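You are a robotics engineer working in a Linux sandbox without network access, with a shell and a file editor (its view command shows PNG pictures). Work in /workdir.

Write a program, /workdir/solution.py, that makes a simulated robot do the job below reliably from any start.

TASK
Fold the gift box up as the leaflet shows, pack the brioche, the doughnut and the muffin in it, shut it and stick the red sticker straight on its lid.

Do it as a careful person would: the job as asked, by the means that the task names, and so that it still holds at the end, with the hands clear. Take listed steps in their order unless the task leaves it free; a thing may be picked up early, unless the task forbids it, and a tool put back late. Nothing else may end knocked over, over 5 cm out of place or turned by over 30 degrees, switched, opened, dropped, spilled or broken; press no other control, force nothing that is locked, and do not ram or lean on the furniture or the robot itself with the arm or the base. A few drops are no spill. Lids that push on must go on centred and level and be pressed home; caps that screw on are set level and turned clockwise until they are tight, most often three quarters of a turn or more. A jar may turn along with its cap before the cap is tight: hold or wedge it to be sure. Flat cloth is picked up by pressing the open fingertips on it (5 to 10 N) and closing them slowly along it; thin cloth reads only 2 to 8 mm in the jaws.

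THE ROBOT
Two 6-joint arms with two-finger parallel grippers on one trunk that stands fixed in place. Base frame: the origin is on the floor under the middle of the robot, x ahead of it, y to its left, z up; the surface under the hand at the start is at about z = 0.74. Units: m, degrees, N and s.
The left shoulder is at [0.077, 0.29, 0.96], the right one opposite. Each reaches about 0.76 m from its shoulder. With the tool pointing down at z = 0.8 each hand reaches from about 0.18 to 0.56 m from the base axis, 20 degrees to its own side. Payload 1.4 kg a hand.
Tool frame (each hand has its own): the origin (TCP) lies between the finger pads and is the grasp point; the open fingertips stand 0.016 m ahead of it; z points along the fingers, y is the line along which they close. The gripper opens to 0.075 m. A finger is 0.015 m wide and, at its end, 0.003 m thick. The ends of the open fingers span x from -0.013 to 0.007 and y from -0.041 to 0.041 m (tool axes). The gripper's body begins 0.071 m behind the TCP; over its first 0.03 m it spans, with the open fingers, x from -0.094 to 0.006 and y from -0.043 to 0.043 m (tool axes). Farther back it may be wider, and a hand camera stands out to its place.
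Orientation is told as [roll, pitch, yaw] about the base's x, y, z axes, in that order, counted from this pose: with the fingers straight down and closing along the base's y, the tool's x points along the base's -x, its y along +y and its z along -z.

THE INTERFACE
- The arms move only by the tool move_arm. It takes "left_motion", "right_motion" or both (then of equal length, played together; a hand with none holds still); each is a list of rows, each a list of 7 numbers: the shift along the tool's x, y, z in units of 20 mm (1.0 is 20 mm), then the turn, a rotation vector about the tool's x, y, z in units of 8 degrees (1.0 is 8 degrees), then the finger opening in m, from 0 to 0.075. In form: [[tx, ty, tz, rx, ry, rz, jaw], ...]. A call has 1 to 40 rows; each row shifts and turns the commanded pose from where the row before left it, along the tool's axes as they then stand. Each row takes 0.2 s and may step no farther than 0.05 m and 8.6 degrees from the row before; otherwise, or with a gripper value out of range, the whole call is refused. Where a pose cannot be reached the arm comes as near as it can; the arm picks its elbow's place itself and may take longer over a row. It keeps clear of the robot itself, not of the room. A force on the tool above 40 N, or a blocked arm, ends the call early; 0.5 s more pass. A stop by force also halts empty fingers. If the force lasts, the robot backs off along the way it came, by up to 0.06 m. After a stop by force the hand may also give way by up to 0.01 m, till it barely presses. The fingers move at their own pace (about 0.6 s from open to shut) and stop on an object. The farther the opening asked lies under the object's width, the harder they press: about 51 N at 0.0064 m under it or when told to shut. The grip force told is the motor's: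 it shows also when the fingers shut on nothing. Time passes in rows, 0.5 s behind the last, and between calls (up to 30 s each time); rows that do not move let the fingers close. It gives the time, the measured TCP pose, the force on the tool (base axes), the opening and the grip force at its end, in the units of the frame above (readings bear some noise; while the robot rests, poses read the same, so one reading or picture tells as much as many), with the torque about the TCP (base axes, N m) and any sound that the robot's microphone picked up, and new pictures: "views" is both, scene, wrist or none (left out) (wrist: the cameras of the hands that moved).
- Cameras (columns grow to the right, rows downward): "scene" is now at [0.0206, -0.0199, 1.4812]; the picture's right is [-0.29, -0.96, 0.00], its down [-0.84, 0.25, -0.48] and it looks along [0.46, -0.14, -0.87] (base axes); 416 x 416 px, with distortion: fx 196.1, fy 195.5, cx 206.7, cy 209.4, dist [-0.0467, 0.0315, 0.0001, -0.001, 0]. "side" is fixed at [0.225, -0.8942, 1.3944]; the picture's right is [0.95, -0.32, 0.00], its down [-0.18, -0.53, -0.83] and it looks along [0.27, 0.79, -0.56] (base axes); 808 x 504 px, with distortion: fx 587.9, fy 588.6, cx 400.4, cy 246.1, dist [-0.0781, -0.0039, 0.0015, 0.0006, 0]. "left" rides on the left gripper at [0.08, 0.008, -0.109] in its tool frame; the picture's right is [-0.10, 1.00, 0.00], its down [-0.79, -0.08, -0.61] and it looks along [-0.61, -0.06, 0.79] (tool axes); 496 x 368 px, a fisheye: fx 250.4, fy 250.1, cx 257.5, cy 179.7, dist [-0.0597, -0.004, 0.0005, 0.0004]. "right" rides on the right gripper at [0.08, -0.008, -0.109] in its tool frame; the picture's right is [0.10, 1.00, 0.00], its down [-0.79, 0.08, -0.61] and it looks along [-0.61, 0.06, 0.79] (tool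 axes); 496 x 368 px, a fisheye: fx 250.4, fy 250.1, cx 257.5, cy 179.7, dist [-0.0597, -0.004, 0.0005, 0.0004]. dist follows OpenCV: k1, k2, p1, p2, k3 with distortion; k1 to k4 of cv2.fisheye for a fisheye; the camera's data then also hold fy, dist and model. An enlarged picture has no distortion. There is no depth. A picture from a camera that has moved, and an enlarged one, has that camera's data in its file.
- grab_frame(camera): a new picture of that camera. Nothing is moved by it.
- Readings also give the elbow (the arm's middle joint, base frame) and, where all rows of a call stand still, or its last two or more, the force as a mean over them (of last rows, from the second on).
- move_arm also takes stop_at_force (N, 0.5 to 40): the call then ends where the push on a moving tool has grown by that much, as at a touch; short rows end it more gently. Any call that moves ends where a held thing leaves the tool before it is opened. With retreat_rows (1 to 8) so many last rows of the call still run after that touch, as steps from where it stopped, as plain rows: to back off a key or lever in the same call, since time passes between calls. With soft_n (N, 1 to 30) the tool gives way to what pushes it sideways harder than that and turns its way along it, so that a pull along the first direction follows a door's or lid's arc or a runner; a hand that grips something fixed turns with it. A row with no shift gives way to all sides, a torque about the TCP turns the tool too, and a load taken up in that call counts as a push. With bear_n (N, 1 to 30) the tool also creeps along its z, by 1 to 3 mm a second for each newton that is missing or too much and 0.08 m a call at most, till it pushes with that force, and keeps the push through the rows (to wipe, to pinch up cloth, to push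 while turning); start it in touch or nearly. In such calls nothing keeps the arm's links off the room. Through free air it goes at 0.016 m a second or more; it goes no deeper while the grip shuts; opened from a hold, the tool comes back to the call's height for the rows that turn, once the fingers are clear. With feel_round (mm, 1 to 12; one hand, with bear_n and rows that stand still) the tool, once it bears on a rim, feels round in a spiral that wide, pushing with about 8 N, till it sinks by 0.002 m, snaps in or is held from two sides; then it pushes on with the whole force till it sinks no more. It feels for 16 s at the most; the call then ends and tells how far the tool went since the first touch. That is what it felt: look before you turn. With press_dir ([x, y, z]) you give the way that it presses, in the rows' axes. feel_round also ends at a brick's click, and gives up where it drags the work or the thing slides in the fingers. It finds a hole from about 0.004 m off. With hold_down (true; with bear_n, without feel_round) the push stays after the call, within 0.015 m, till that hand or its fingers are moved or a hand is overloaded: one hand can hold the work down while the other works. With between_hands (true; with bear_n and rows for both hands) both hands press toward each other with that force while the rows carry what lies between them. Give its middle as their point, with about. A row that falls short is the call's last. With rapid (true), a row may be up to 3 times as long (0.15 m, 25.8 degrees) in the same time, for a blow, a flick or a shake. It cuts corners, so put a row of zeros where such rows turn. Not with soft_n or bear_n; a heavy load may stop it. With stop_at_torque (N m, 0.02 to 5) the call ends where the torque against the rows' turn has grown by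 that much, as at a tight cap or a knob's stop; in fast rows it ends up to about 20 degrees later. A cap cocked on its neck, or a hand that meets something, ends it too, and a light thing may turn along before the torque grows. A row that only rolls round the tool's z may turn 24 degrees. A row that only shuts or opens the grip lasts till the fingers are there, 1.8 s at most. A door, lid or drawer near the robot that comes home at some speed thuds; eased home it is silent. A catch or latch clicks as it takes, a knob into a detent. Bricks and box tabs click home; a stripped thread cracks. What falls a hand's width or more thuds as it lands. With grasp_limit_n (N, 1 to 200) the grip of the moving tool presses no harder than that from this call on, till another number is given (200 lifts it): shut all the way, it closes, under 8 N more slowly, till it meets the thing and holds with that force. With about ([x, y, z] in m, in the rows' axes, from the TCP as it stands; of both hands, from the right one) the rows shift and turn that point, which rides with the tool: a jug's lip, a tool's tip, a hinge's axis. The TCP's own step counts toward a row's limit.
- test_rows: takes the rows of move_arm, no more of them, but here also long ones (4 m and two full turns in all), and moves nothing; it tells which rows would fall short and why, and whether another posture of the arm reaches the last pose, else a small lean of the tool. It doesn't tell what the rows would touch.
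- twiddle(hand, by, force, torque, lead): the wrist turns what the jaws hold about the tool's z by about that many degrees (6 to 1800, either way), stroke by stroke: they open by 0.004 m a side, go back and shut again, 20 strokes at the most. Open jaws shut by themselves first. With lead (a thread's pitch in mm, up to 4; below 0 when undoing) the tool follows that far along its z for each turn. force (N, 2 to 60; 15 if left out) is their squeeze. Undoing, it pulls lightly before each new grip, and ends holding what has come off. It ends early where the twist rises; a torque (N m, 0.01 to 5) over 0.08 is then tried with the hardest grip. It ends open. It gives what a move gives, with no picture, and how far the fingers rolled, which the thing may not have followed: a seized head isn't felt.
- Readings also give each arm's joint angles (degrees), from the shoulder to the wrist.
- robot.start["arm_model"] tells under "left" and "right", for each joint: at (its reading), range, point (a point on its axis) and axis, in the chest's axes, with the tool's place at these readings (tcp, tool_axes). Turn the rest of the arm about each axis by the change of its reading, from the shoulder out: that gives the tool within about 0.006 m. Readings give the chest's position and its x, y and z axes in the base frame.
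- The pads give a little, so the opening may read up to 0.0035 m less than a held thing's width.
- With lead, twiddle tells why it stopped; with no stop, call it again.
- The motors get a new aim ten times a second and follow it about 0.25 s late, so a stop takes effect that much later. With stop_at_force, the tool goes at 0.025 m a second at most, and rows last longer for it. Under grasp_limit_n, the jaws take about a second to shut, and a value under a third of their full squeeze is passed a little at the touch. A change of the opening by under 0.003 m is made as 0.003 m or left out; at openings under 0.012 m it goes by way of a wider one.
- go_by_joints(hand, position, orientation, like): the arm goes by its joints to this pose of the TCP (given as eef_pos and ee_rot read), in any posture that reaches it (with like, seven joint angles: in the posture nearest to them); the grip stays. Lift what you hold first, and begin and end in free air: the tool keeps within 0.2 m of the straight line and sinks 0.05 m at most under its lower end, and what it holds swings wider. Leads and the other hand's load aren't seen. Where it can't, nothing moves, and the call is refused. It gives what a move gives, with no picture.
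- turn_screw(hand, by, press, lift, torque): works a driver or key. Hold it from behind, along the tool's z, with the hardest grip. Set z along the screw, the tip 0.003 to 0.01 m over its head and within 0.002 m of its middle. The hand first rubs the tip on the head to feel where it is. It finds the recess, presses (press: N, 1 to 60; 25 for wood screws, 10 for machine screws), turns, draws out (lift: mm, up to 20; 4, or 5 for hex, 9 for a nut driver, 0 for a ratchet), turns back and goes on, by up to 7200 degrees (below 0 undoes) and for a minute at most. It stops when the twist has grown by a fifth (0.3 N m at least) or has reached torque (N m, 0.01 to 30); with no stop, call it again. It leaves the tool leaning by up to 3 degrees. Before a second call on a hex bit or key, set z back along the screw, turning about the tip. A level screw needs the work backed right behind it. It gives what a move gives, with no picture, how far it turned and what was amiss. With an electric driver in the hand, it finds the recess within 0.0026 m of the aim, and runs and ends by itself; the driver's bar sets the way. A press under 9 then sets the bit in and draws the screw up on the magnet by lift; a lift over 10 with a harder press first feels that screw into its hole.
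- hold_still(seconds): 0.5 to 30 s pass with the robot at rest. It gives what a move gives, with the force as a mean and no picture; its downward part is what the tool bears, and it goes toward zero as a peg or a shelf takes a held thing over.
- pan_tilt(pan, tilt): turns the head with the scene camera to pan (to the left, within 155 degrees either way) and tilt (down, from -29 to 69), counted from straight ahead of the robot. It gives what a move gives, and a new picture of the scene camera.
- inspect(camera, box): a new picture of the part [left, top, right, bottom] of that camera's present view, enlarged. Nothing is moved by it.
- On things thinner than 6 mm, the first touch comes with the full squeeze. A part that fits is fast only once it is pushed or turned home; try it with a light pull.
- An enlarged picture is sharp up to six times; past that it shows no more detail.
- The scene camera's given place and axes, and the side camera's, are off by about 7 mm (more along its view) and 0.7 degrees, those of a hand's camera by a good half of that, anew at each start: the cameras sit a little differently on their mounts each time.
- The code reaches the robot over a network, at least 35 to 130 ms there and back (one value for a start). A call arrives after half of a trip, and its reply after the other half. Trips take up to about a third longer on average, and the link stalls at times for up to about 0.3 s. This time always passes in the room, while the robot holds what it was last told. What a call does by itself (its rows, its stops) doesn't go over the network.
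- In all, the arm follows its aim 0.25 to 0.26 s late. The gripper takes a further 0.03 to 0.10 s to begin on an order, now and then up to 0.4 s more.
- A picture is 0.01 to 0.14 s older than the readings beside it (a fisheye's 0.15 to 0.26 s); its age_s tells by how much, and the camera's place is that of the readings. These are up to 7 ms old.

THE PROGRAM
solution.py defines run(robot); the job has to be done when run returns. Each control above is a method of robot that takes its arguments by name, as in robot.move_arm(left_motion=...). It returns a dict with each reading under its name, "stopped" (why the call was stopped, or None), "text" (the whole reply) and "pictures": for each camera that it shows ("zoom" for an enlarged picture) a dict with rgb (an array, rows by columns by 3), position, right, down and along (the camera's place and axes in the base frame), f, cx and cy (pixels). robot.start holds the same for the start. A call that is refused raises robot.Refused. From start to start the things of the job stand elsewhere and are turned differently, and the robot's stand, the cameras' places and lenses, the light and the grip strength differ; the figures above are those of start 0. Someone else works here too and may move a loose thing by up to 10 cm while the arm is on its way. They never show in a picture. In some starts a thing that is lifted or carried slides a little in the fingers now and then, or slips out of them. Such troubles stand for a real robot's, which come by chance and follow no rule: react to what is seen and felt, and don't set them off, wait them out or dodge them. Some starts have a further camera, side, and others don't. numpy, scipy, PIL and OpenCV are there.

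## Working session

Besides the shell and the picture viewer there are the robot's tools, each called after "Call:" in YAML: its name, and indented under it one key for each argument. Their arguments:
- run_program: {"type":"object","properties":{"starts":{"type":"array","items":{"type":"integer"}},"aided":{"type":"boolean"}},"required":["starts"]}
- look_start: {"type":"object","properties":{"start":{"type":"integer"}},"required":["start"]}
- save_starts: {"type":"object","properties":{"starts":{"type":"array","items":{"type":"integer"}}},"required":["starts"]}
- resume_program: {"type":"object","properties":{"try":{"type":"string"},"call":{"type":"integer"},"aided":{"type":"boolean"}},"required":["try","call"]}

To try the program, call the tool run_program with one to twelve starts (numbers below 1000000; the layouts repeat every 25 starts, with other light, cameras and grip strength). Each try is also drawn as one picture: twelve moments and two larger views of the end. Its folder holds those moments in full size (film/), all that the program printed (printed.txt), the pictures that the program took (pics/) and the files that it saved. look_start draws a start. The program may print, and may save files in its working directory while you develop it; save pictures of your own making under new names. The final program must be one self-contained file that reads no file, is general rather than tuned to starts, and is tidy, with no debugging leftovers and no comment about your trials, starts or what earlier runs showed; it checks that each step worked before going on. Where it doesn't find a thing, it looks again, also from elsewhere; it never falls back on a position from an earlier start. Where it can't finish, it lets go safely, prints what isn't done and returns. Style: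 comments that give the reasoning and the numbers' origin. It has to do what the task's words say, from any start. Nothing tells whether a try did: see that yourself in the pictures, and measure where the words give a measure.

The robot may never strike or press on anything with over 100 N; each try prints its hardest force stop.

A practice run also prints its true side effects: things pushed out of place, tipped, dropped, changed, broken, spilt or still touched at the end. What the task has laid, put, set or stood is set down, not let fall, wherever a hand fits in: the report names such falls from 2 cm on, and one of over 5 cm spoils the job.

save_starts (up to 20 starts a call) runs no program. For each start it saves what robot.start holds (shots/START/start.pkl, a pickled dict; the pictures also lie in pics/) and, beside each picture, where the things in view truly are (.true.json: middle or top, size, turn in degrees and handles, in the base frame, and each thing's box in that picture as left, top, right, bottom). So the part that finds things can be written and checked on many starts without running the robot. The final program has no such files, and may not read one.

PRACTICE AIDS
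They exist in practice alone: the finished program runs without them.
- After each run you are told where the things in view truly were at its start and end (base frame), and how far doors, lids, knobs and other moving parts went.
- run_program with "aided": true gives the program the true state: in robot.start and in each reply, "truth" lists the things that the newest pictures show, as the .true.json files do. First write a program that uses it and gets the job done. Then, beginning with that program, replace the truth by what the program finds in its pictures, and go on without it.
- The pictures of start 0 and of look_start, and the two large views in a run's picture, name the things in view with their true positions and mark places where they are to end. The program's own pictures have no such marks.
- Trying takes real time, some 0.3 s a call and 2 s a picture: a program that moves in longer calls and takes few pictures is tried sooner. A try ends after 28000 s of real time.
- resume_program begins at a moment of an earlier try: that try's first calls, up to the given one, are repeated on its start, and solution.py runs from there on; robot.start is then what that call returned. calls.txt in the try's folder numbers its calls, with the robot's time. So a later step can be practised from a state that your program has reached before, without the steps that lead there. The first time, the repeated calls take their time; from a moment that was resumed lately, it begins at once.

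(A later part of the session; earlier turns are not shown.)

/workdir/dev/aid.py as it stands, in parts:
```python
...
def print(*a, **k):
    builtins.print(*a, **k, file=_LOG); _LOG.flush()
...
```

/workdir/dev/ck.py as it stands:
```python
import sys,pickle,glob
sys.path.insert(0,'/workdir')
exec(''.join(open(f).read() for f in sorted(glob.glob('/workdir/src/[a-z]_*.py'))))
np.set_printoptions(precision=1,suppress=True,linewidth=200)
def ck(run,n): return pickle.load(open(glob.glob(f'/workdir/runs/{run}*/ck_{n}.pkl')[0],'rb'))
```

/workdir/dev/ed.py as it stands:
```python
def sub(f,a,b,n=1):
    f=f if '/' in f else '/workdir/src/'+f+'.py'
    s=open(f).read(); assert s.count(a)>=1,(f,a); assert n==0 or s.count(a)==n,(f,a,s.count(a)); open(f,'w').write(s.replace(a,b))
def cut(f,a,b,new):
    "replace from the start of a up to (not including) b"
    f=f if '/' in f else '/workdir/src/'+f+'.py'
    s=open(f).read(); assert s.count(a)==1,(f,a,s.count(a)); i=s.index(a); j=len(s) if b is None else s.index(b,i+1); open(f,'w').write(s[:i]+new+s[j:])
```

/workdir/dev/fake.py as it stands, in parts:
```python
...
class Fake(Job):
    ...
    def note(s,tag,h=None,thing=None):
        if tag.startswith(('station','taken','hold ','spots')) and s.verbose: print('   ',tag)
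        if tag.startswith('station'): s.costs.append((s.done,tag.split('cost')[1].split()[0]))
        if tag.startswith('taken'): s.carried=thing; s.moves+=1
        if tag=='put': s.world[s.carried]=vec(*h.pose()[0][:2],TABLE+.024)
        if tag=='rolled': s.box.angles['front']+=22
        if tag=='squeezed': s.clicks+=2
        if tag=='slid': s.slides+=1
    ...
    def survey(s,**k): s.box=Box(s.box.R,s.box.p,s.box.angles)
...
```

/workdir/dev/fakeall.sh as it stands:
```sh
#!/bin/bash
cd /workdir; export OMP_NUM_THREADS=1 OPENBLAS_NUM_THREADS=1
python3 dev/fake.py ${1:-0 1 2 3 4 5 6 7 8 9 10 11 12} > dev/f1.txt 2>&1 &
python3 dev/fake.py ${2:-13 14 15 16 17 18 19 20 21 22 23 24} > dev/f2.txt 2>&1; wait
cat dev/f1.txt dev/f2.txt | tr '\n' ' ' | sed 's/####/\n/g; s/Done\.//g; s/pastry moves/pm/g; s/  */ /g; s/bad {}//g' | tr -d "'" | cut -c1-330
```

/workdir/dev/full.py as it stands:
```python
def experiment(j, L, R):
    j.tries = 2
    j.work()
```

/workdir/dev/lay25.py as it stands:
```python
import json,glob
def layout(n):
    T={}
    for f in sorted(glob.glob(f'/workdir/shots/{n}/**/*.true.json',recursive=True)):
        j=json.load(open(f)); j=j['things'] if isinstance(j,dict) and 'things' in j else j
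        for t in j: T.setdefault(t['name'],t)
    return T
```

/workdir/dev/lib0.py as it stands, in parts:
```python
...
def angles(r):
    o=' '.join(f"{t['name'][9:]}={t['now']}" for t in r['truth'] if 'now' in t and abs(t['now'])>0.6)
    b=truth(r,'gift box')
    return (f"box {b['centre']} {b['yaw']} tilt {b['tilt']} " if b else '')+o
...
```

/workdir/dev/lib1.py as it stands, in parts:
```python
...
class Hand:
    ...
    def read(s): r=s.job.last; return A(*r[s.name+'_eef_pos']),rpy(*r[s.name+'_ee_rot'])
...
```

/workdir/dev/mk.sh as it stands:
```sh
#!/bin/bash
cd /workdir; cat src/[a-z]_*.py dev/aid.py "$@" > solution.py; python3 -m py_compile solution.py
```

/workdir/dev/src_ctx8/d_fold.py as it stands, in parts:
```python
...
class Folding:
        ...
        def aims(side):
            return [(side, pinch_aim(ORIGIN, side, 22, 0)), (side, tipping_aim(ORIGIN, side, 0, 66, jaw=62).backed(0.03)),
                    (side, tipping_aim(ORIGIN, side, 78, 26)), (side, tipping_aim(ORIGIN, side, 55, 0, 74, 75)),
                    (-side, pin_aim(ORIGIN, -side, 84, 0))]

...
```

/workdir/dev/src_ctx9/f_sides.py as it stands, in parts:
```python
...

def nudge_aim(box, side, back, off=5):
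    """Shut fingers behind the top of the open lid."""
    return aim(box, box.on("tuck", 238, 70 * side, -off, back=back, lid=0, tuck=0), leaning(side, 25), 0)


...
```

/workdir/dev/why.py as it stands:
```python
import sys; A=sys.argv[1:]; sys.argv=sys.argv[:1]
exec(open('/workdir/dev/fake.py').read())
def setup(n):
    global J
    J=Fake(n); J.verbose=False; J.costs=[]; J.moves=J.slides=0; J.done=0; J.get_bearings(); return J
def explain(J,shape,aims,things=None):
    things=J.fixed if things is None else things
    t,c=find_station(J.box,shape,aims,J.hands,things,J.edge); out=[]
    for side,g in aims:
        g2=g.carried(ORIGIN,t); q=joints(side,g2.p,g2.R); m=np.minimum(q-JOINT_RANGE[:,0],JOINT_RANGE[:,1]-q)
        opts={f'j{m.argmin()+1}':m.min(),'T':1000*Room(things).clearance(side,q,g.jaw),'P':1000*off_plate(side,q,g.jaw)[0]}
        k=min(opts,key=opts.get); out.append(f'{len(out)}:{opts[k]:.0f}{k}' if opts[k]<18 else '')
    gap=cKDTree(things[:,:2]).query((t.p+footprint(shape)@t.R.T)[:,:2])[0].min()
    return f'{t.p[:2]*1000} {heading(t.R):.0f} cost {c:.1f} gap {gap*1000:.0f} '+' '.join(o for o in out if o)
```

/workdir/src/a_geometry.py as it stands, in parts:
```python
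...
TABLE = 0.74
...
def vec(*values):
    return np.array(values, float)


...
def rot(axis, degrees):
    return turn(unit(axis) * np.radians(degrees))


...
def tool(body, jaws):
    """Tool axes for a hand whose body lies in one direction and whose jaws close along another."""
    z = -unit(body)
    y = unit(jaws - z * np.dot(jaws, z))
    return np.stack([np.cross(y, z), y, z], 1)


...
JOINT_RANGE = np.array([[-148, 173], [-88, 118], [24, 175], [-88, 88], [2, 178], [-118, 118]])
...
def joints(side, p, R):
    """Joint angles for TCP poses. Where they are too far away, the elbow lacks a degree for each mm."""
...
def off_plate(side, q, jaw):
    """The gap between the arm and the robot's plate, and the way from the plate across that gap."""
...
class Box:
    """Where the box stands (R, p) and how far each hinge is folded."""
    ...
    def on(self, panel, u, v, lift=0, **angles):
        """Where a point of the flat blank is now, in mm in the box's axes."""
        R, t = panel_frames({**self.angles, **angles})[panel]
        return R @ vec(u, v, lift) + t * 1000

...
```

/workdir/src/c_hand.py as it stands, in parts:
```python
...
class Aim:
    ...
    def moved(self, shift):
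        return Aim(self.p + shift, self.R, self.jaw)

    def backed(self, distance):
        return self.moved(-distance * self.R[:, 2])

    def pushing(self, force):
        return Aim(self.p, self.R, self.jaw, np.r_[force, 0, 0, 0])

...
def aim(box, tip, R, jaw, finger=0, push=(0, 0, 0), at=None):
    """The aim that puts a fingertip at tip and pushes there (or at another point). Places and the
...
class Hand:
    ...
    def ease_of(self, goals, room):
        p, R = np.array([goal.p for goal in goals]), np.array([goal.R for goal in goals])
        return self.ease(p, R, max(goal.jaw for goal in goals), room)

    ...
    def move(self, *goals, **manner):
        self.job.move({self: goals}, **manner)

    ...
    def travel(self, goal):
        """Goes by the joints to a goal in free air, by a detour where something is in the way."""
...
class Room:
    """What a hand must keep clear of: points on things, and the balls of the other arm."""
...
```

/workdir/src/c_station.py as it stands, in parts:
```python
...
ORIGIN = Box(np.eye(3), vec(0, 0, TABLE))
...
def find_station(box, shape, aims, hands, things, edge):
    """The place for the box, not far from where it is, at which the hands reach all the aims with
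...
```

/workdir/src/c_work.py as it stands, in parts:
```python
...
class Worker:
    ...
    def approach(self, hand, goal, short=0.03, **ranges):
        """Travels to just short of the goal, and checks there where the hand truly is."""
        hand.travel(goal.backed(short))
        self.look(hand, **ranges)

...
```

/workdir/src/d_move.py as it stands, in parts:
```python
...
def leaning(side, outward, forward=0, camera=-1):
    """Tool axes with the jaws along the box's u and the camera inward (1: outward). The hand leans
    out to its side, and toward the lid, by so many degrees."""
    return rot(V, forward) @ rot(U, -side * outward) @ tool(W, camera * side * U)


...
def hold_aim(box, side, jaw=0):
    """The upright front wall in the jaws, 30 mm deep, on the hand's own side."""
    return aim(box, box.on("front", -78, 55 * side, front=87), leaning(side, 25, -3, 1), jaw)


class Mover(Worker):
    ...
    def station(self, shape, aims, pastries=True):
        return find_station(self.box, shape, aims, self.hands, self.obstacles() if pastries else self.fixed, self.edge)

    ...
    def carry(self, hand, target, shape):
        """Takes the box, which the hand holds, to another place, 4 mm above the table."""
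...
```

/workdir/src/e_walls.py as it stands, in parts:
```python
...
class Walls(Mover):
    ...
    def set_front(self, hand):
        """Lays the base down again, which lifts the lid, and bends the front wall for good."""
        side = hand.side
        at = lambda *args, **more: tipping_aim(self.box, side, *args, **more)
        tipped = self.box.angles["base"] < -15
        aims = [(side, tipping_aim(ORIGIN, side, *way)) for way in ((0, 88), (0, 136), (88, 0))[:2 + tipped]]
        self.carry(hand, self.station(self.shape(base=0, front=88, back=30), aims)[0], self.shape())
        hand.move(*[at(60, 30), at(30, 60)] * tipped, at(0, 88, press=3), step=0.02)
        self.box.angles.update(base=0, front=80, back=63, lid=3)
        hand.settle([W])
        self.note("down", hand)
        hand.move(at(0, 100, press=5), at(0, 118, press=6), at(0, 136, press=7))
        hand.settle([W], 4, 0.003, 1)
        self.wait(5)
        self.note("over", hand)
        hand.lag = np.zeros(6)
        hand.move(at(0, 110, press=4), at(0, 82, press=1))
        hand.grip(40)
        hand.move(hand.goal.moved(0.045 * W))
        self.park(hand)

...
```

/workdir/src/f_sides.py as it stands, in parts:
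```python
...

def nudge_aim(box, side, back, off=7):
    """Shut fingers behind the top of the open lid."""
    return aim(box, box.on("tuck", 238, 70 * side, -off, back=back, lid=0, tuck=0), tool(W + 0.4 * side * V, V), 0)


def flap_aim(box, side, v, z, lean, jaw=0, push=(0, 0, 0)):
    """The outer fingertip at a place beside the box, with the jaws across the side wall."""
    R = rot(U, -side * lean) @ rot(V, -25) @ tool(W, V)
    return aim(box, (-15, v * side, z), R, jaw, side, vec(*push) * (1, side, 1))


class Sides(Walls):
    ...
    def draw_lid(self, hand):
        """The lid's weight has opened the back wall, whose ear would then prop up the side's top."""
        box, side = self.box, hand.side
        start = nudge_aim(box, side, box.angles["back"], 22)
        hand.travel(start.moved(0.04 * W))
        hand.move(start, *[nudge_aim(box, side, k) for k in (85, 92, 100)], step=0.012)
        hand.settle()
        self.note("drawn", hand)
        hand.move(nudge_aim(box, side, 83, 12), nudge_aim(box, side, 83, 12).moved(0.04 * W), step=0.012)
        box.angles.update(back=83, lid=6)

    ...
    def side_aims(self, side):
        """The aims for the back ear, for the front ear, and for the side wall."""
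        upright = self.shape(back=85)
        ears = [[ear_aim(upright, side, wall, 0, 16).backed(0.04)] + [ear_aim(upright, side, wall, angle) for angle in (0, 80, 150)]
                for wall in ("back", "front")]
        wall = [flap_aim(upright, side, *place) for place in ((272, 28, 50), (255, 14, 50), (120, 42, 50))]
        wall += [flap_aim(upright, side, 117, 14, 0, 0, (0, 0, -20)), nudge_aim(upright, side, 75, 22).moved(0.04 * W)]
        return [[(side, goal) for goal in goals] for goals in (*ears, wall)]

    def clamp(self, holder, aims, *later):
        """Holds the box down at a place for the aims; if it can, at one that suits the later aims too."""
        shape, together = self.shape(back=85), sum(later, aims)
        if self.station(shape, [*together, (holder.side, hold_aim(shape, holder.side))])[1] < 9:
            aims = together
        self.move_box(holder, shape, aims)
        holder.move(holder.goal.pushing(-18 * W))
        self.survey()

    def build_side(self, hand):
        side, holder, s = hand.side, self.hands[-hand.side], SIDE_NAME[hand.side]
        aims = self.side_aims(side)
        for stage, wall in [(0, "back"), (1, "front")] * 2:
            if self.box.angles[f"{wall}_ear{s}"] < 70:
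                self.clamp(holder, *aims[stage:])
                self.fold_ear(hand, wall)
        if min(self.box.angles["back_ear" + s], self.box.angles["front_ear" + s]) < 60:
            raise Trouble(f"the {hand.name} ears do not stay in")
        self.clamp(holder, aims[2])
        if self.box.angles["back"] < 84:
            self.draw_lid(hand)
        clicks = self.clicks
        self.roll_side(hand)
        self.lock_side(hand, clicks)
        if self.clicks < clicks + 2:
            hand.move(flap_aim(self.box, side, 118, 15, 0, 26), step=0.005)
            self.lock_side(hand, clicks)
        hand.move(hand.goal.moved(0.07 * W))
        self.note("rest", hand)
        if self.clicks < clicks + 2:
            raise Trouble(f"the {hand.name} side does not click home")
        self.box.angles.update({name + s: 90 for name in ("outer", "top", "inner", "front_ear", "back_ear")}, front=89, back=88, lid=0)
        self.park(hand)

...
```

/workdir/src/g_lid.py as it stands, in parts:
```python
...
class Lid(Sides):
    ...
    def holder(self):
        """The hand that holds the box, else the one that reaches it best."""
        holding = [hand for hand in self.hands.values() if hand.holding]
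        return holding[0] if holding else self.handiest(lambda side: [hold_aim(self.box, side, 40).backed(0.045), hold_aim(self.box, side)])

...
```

```bash
cd /workdir && cat > dev/t1.py <<'E'
exec(open('/workdir/dev/why.py').read())
res={}
for n in (4,16,20,23,18,9):
    J=setup(n); J.box.angles.update(front=87,back=85)
    for side in (1,-1):
        shape=J.shape(back=85); aims=J.side_aims(side)[2][:-1]+[(-side,hold_aim(shape,-side))]
        t,c=find_station(J.box,shape,aims,J.hands,J.fixed,J.edge)
        t.angles.update(shape.angles); r={}
        for out,fw,yaw,v in product((0,20,40,60,75),(-10,),range(-135,181,45),(70,)):
            R=rot(V,fw)@rot(U,-side*out)@rot(W,side*yaw)@tool(W,V)
            goals=[aim(t,t.on('tuck',238,v*side,-off,back=b,lid=0,tuck=0),R,0) for b,off in ((70,22),(100,5))]
            goals.append(goals[0].backed(.04))
            r[(out,fw,yaw,v)]=J.hands[side].ease_of(goals,Room(J.fixed)).min(); res.setdefault((out,fw,yaw,v),[]).append(r[(out,fw,yaw,v)])
        print(n,side,[(k,round(r[k])) for k in sorted(r,key=lambda k:-r[k])[:3]])
for k in sorted(res,key=lambda k:-np.median(res[k]))[:8]: print(k,np.round(res[k]))
E
OMP_NUM_THREADS=1 python3 dev/t1.py; grep -h -B2 -A3 drawn runs/*/log.txt runs/*/printed.txt | cut -c1-200 | head -30
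```

```text
4 1 [((40, -10, -90, 70), 46), ((40, -10, 45, 70), 43), ((60, -10, -90, 70), 41)]
4 -1 [((60, -10, 135, 70), -7), ((20, -10, -135, 70), -8), ((40, -10, -135, 70), -9)]
16 1 [((40, -10, 90, 70), 23), ((40, -10, -90, 70), 22), ((20, -10, 90, 70), 20)]
16 -1 [((60, -10, -90, 70), 54), ((60, -10, 0, 70), 47), ((60, -10, -45, 70), 47)]
20 1 [((40, -10, -90, 70), 46), ((40, -10, 45, 70), 43), ((60, -10, -90, 70), 41)]
20 -1 [((0, -10, 135, 70), -28), ((20, -10, -135, 70), -29), ((0, -10, -135, 70), -30)]
23 1 [((40, -10, -90, 70), 35), ((60, -10, -90, 70), 33), ((60, -10, -45, 70), 32)]
23 -1 [((40, -10, 180, 70), -96), ((60, -10, 180, 70), -98), ((20, -10, 180, 70), -107)]
18 1 [((40, -10, -90, 70), 45), ((60, -10, -90, 70), 43), ((60, -10, -45, 70), 41)]
18 -1 [((0, -10, -135, 70), -5), ((20, -10, 135, 70), -6), ((40, -10, 135, 70), -11)]
9 1 [((20, -10, 135, 70), -4), ((0, -10, -135, 70), -7), ((0, -10, 135, 70), -15)]
9 -1 [((60, -10, -90, 70), 48), ((75, -10, -135, 70), 46), ((75, -10, -90, 70), 44)]
(60, -10, -90, 70) [  41.  -29.   18.   54.   41. -105.   33. -141.   43.  -70.  -83.   48.]
(60, -10, -45, 70) [  40.  -61.  -11.   47.   40. -134.   32. -173.   41.  -99. -112.   37.]
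(40, -10, 45, 70) [  43.  -58.   -6.   26.   43. -109.   31. -172.   41.  -74.  -83.   23.]
(75, -10, -90, 70) [  26.  -51.   -6.   43.   26. -161.   17. -153.   29. -124. -138.   44.]
(40, -10, -90, 70) [  46.  -30.   22.   20.   46.  -69.   35. -144.   45.  -37.  -44.  -16.]
(60, -10, 0, 70) [  38.  -76.  -29.   47.   38. -150.   31. -188.   40. -114. -127.   38.]
(60, -10, 45, 70) [  38.  -66.  -20.   21.   38. -144.   32. -178.   36. -107. -121.   19.]
(40, -10, -135, 70) [  21.   -9.   -9.   37.   21.  -40.    0. -111.   23.  -29.  -32.   30.]
#221 355 drawn err[-0. -0.  0.] w=0.0 F[ 2. -0.  0.] box[0. 0. 4.] 0 t3 front=90 back=92 lid=8 feR=87 beR=83
#222 358 rest err[-4.  2. -5.] w=0.0 F[ 0. -1. -0.] box[0. 0. 1.] 0 t0 front=87 back=84 feR=87 beR=83
   !! ["right hand out of reach, approached as far as the arm can: row 23 (row 23: the arm would meet the robot's body; short by 0.003 m and 0.0 degrees)"]
back))
--
#221 355 drawn err[ 0. -0. -0.] w=0.0 F[ 2. -0.  0.] box[0. 0. 3.] 0 t2 front=90 back=92 lid=9 feR=87 beR=83
#222 358 rest err[-5.  2. -4.] w=0.0 F[-0. -0.  1.] box[0. 0. 1.] 0 t0 front=87 back=84 feR=87 beR=83
carried to [374. -86. 740.] -2.0
#232 370 rolled err[ 0. -0. -0.] w=1.2 F[ 1. -0.  2.] box[ 3.  2. 13.] 1 t5 front=88 back=83 topL=3 feR=87 beR=83
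--
#221 355 drawn err[ 0. -0.  0.] w=0.0 F[ 1. -0.  0.] box[0. 0. 4.] 0 t4 front=91 back=92 lid=7 feR=87 beR=83
#222 358 rest err[-4.  2. -4.] w=0.0 F[-2. -0.  0.] box[0. 0. 1.] 0 t0 front=87 back=84 feR=87 beR=83
carried to [374. -86. 740.] -2.0
#232 370 rolled err[ 1.  0. -1.] w=1.2 F[ 0. -0.  2.] box[ 2.  0. 13.] 1 t5 front=88 back=83 feR=87 beR=83
--
#221 355 drawn err[-1. -0.  1.] w=0.0 F[ 1. -0.  0.] box[0. 0. 4.] 0 t3 front=90 back=92 lid=8 feR=87 beR=83 
#222 358 rest err[-3.  2. -5.] w=0.0 F[ 2. -1.  0.] box[0. 0. 1.] 0 t0 front=87 back=84 feR=87 beR=83 
carried to [374. -86. 740.] -2.0
#232 370 rolled err[ 1.  0. -1.] w=1.2 F[ 1. -0.  2.] box[ 1.  3. 12.] 0 t4 front=88 back=83 feR=87 beR=83 
```

```bash
cd /workdir && cat > dev/e.py <<'E'
exec(open('/workdir/dev/ed.py').read())
F='src/f_sides.py'
sub(F,"def nudge_aim(box, side, back, off=7):","def nudge_aim(box, side, back, off=5):")
sub(F,"tool(W + 0.4 * side * V, V), 0)","leaning(side, 35, -5, 1), 0)")
sub(F,"""        wall += [flap_aim(upright, side, 117, 14, 0, 0, (0, 0, -20)), nudge_aim(upright, side, 75, 22).moved(0.04 * W)]
        return [[(side, goal) for goal in goals] for goals in (*ears, wall)]""","""        wall.append(flap_aim(upright, side, 117, 14, 0, 0, (0, 0, -20)))
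        return [[(side, goal) for goal in goals] for goals in (*ears, wall)]""")
sub(F,"""        holder.move(holder.goal.pushing(-18 * W))
        self.survey()""","""        holder.move(holder.goal.pushing(-18 * W))
        self.survey(back=(50, 95))""")
sub(F,"""        self.clamp(holder, aims[2])
        if self.box.angles["back"] < 84:
            self.draw_lid(hand)
""","""        if self.box.angles["back"] < 83:
            start = nudge_aim(self.shape(), side, self.box.angles["back"], 22)
            self.clamp(holder, [(side, start), (side, start.backed(0.04))], aims[2])
            self.draw_lid(hand)
        self.clamp(holder, aims[2])
""")
sub(F,"""        hand.travel(start.moved(0.04 * W))
        hand.move(start, *[""","""        self.approach(hand, start, 0.04)
        hand.move(start, *[""")
sub(F,"nudge_aim(box, side, 83, 12).moved(0.04 * W), step","nudge_aim(box, side, 83, 12).backed(0.04), step")
E
python3 dev/e.py; OMP_NUM_THREADS=1 python3 dev/fake.py v 24 2>&1 | cut -c1-200
```

```text
#### layout 24
== find the things 0 0s cpu 0
== raise the front wall 0 21s cpu 0
    station [462. -20.] -68 cost 8.0 free 6.5
    taken muffin -15
    taken doughnut 0
    taken brioche -15
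    spots [[-79.0, 136.0], [77.0, -136.0]] 17
    station [459.3 -15.5] -56 cost 3.7 free 3.7
== raise the back wall 0 114s cpu 4
    station [462. -20.] -7 cost 6.0 free 6.0
    spots [[-5.0, 143.0], [163.0, -133.0]] 15
    station [462. -20.] -7 cost 0.0 free 0.0
== build the side walls 0 211s cpu 8
    station [426. -80.] -7 cost 7.5 free 7.4
Trying to build the side walls: the left hand cannot reach.
   at travel < approach < hold < move_box < clamp < build_side < build_sides
== build the side walls 1 216s cpu 9
  216s cpu 9 pastry moves 3 slides 2 costs 1:8.0 1:3.7 2:6.0 2:0.0 3:7.5
  bad {}
```

```bash
cd /workdir && cat > dev/t1.py <<'E'
exec(open('/workdir/dev/why.py').read())
J=setup(24)
def show(f,ths,xs=np.arange(.28,.54,.03),ys=np.arange(-.2,.21,.05)):
    for th in ths:
        print('theta',th,'y:',*[f'{y:6.2f}' for y in ys])
        for x in xs:
            row=[]
            for y in ys:
                b=Box(rot(W,th),vec(x,y,TABLE)); best=(99,0)
                for side,g in f(b):
                    q=joints(side,g.p,g.R); m=np.minimum(q-JOINT_RANGE[:,0],JOINT_RANGE[:,1]-q); best=min(best,(m.min(),m.argmin()+1),(1000*off_plate(side,q,g.jaw)[0],0))
                row.append(f'{best[0]:4.0f}j{best[1]}' if best[0]>-30 else '     .')
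            print(f'  x={x:.2f}   ',*row)
show(lambda b:[(1,hold_aim(b,1,40).backed(k)) for k in (0,.045)],(-30,0,30))
E
OMP_NUM_THREADS=1 python3 dev/t1.py
```

```text
theta -30 y:  -0.20  -0.15  -0.10  -0.05  -0.00   0.05   0.10   0.15   0.20
  x=0.28      24j0   24j0   24j0   24j0   24j0   24j0   15j6    1j6  -13j6
  x=0.31      48j4   52j4   47j6   41j6   33j6   24j6   13j6    1j6  -12j6
  x=0.34      43j4   48j4   44j6   37j6   30j6   21j6   11j6   -0j6  -11j6
  x=0.37      38j4   43j4   40j6   34j6   27j6   19j6    9j6   -0j6  -10j6
  x=0.40      32j4   38j4   38j6   32j6   25j6   17j6    8j6   -1j6  -10j6
  x=0.43      17j3   32j4   35j6   29j6   22j6   15j6    7j6   -1j6   -9j6
  x=0.46     -18j3   23j3   29j4   27j6   21j6   14j6    6j6   -1j6   -9j6
  x=0.49         .  -13j3   21j4   25j4   19j6   12j6    5j6   -2j6   -9j6
  x=0.52         .      .  -14j3   16j4   18j6   11j6    5j6   -2j6   -9j6
theta 0 y:  -0.20  -0.15  -0.10  -0.05  -0.00   0.05   0.10   0.15   0.20
  x=0.28       4j0    4j0    4j0    4j0    4j0    4j0    4j0    4j0    4j0
  x=0.31      34j0   34j0   34j0   34j0   34j0   29j3   24j3   21j3   21j3
  x=0.34      60j4   64j0   60j3   50j3   42j3   35j3   30j3   27j3   25j6
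  x=0.37      56j3   62j4   65j4   56j3   48j3   42j3   37j3   34j3   25j6
  x=0.40      49j3   59j4   62j4   62j3   55j3   49j3   44j3   37j6   26j6
  x=0.43      40j3   55j4   59j4   61j4   61j4   55j6   46j6   36j6   26j6
  x=0.46      29j3   48j3   55j4   57j4   58j4   52j6   44j6   35j6   26j6
  x=0.49      12j3   38j3   50j4   53j4   54j4   51j6   43j6   35j6   26j6
  x=0.52     -21j3   23j3   42j3   48j4   49j4   49j4   42j6   34j6   26j6
theta 30 y:  -0.20  -0.15  -0.10  -0.05  -0.00   0.05   0.10   0.15   0.20
  x=0.28     -27j0  -27j0  -27j0  -27j0  -27j0  -27j0  -27j0  -27j0  -27j0
  x=0.31     -27j0  -27j0  -27j0  -27j0  -27j0  -27j0  -27j0  -27j0  -27j0
  x=0.34      -1j0   -1j0   -1j0   -1j0   -1j0   -1j0   -1j0   -1j0   -1j0
  x=0.37      28j0   28j0   28j0   28j0   28j0   28j0   28j0   25j3   22j3
  x=0.40      41j3   54j0   54j0   54j0   51j3   43j3   36j3   32j3   29j3
  x=0.43      34j3   54j3   65j4   66j3   57j3   49j3   43j3   38j3   36j3
  x=0.46      23j3   47j3   62j4   67j4   63j3   55j3   49j3   45j3   44j3
  x=0.49       5j3   37j3   55j3   64j4   67j4   62j3   56j3   53j3   51j3
  x=0.52     -24j3   25j3   46j3   60j3   64j4   66j4   64j3   61j3   59j3
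```

```bash
cd /workdir && cat > dev/e.py <<'E'
exec(open('/workdir/dev/ed.py').read())
F='src/e_walls.py'
sub(F,"""[:2 + tipped]]
        self.carry(hand, self.station(self.shape(base=0, front=88, back=30), aims)[0], self.shape())""","""[:2 + tipped]]
        aims += [(holder, hold_aim(ORIGIN, holder)) for holder in self.hands]
        self.carry(hand, self.station(self.shape(base=0, front=88, back=30), aims)[0], self.shape())""")
E
python3 dev/e.py; sed -i "s/('station','taken','hold ','spots')/('station','taken','hold ','spots','carried')/" dev/fake.py; (OMP_NUM_THREADS=1 python3 dev/fake.py v 24 2>&1 | cut -c1-200 | tr '\n' ';' | sed 's/  */ /g'); echo; dev/fakeall.sh "2 3 4 9 12 13" "16 19 20 22 23"
```

```text
#### layout 24;== find the things 0 0s cpu 0;== raise the front wall 0 21s cpu 0; station [462. -20.] -68 cost 8.0 free 6.5; taken muffin -15; taken doughnut 0; taken brioche -15; spots [[-79.0, 136.0], [77.0, -136.0]] 17; station [459.3 -15.5] -56 cost 3.7 free 3.7;== raise the back wall 0 114s cpu 4; station [462. -20.] -7 cost 6.0 free 6.0; spots [[-5.0, 143.0], [163.0, -133.0]] 15; station [462. -20.] -7 cost 0.0 free 0.0; carried [474. 0.] -60; carried [474. -20.] -38;== build the side walls 0 213s cpu 8; station [438. -80.] -7 cost 6.3 free 6.3; carried [438. -80.] -7; station [438. -80.] -7 cost 0.0 free 0.0; station [438. -80.] -7 cost 0.0 free 0.0; station [438. -80.] -7 cost 0.0 free 0.0; station [450. -60.] -7 cost 4.6 free 1.4; carried [450. -60.] -7; station [450. -60.] -7 cost 0.2 free 0.2; station [ 450. -100.] 15 cost 5.6 free 4.6; carried [ 450. -100.] 15; station [ 450. -100.] 15 cost 0.1 free 0.0;== pack the pastries 0 393s cpu 19; station [438. -80.] -7 cost 5.2 free 5.2; station [438. -80.] -7 cost 5.2 free 5.2; carried [438. -80.] -7;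 taken brioche -15; taken doughnut -15; taken muffin -15;== bend the lid's wings 0 465s cpu 22; station [438. -80.] -7 cost 0.0 free 0.0; station [438. -80.] -7 cost 0.0 free 0.0;== shut the lid 0 518s cpu 24; station [ 414. -120.] -7 cost 21.4 free 21.4; carried [ 414. -120.] -7;== stick the sticker on 0 593s cpu 26; hold (-1, 0); station [ 414. -120.] 0 cost 4.3 free 4.3; spots [[18.0, 98.0], [-33.0, -96.0]] 11; station [ 414. -120.] 0 cost 0.0 free 0.0;Done.; 671s cpu 34 pastry moves 6 slides 3 costs 1:8.0 1:3.7 2:6.0 2:0.0 3:6.3 3:0.0 3:0.0 3:0.0 3:4.6 3:0.2 3:5.6 3:0.1 4:5.2 4:5.2 5:0.0 5:0.0 6:21.4 7:4.3 7:0.0; bad {('things', 'r', 'label', 'take_sticker'): -1, ('arm', 'r', 'label', 'place_sticker'): -8};

 layout 2 685s cpu 57 pm 6 slides 4 costs 1:6.7 1:0.1 2:31.8 2:8.1 2:1.9 3:5.2 3:0.0 3:1.7 3:0.0 3:5.0 3:0.1 3:4.8 3:0.0 4:0.8 5:0.7 5:4.8 6:5.7 7:5.2 7:0.0 bad {(things, r, label, take_sticker): -12, (things, r, take_sticker, grip): -2, (arm, r, label, place_sticker): -14} 
 layout 3 649s cpu 52 pm 6 slides 2 costs 1:6.0 1:0.2 2:18.7 2:0.1 3:5.5 3:0.0 3:6.3 3:0.1 3:5.7 3:0.1 3:0.0 3:0.0 4:0.0 5:0.0 5:0.1 6:5.7 7:2.5 bad {(things, r, label, take_sticker): -2} 
 layout 4 609s cpu 50 pm 3 slides 2 costs 1:5.1 1:0.0 2:5.5 2:0.0 3:6.3 3:4.7 3:5.4 3:5.5 3:7.5 3:0.2 3:4.8 3:0.1 4:4.4 4:4.4 5:4.3 5:0.0 6:6.3 7:2.5 bad {(things, r, label, take_sticker): -2} 
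 layout 9 635s cpu 48 pm 4 slides 3 costs 1:8.4 1:2.2 2:5.8 2:0.0 3:6.4 3:0.0 3:3.3 3:0.0 3:5.0 3:5.0 3:6.7 3:0.6 4:5.0 4:5.0 5:0.0 5:4.5 6:5.6 7:5.0 7:0.0 bad {(things, r, build_side, roll_side): -7, (things, r, label, take_sticker): -1} 
 layout 12 721s cpu 64 pm 9 slides 3 costs 1:19.5 1:2.9 2:29.0 2:13.3 3:5.6 3:0.0 3:5.7 3:0.3 3:4.7 3:0.0 3:0.0 3:0.0 4:0.0 5:0.0 5:0.0 6:5.9 7:4.4 7:0.0 bad {(things, l, take, grip): -8, (things, l, put_aside, set_down): -8, (things, l, put_aside, take): 0, (things, l, pack, take): -3, (things, r, label, take_sticker): -1, (arm
 layout 13 597s cpu 53 pm 3 slides 2 costs 1:0.2 2:5.5 2:0.1 3:6.4 3:5.7 3:5.5 3:5.4 3:8.7 3:0.3 3:5.6 3:0.9 4:5.0 4:5.0 5:4.3 5:0.0 6:6.1 7:5.0 7:0.0 bad {(things, r, label, take_sticker): -1} 
 layout 16 655s cpu 42 pm 4 slides 3 costs 1:4.7 1:0.0 2:4.4 2:0.0 3:6.1 3:5.4 3:8.9 3:2.1 3:7.4 3:0.0 3:4.7 3:0.0 4:4.3 4:4.3 5:4.3 5:4.5 6:5.6 7:5.9 7:0.1 bad {(things, r, label, take_sticker): -1} 
 layout 19 683s cpu 51 pm 7 slides 3 costs 1:6.7 1:0.3 2:21.4 2:0.0 3:5.8 3:6.4 3:5.1 3:0.0 3:6.7 3:0.0 3:5.5 3:0.0 4:4.6 4:4.6 5:0.0 5:4.8 6:5.6 7:5.2 7:0.0 bad {(things, r, label, take_sticker): -1} 
 layout 20 631s cpu 42 pm 6 slides 1 costs 1:8.7 2:13.6 2:3.0 3:5.2 3:0.0 3:0.8 3:0.0 3:6.2 3:0.0 3:6.5 3:0.4 4:4.4 4:4.4 5:0.0 5:4.5 6:5.8 7:3.5 bad {(things, r, label, take_sticker): -2} 
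 layout 22 614s cpu 39 pm 4 slides 2 costs 1:7.3 1:0.2 2:5.1 2:0.0 3:9.0 3:2.3 3:0.6 3:0.6 3:7.0 3:0.0 3:4.7 3:0.3 4:0.0 5:0.0 5:0.7 6:10.0 7:2.3 bad {(things, r, label, take_sticker): -1, (arm, r, label, place_sticker): -5} 
 layout 23 698s cpu 60 pm 6 slides 4 costs 1:8.6 2:10.5 2:8.2 2:6.0 2:0.0 3:5.2 3:0.0 3:4.8 3:0.0 3:4.9 3:6.2 3:5.8 3:4.6 4:5.4 4:5.4 5:0.0 5:3.6 6:6.4 7:4.5 7:0.0 bad {(things, r, label, take_sticker): -1, (arm, r, label, place_sticker): -5} 
```

```bash
cd /workdir && dev/mk.sh dev/full.py
```

```text
(no output)
```

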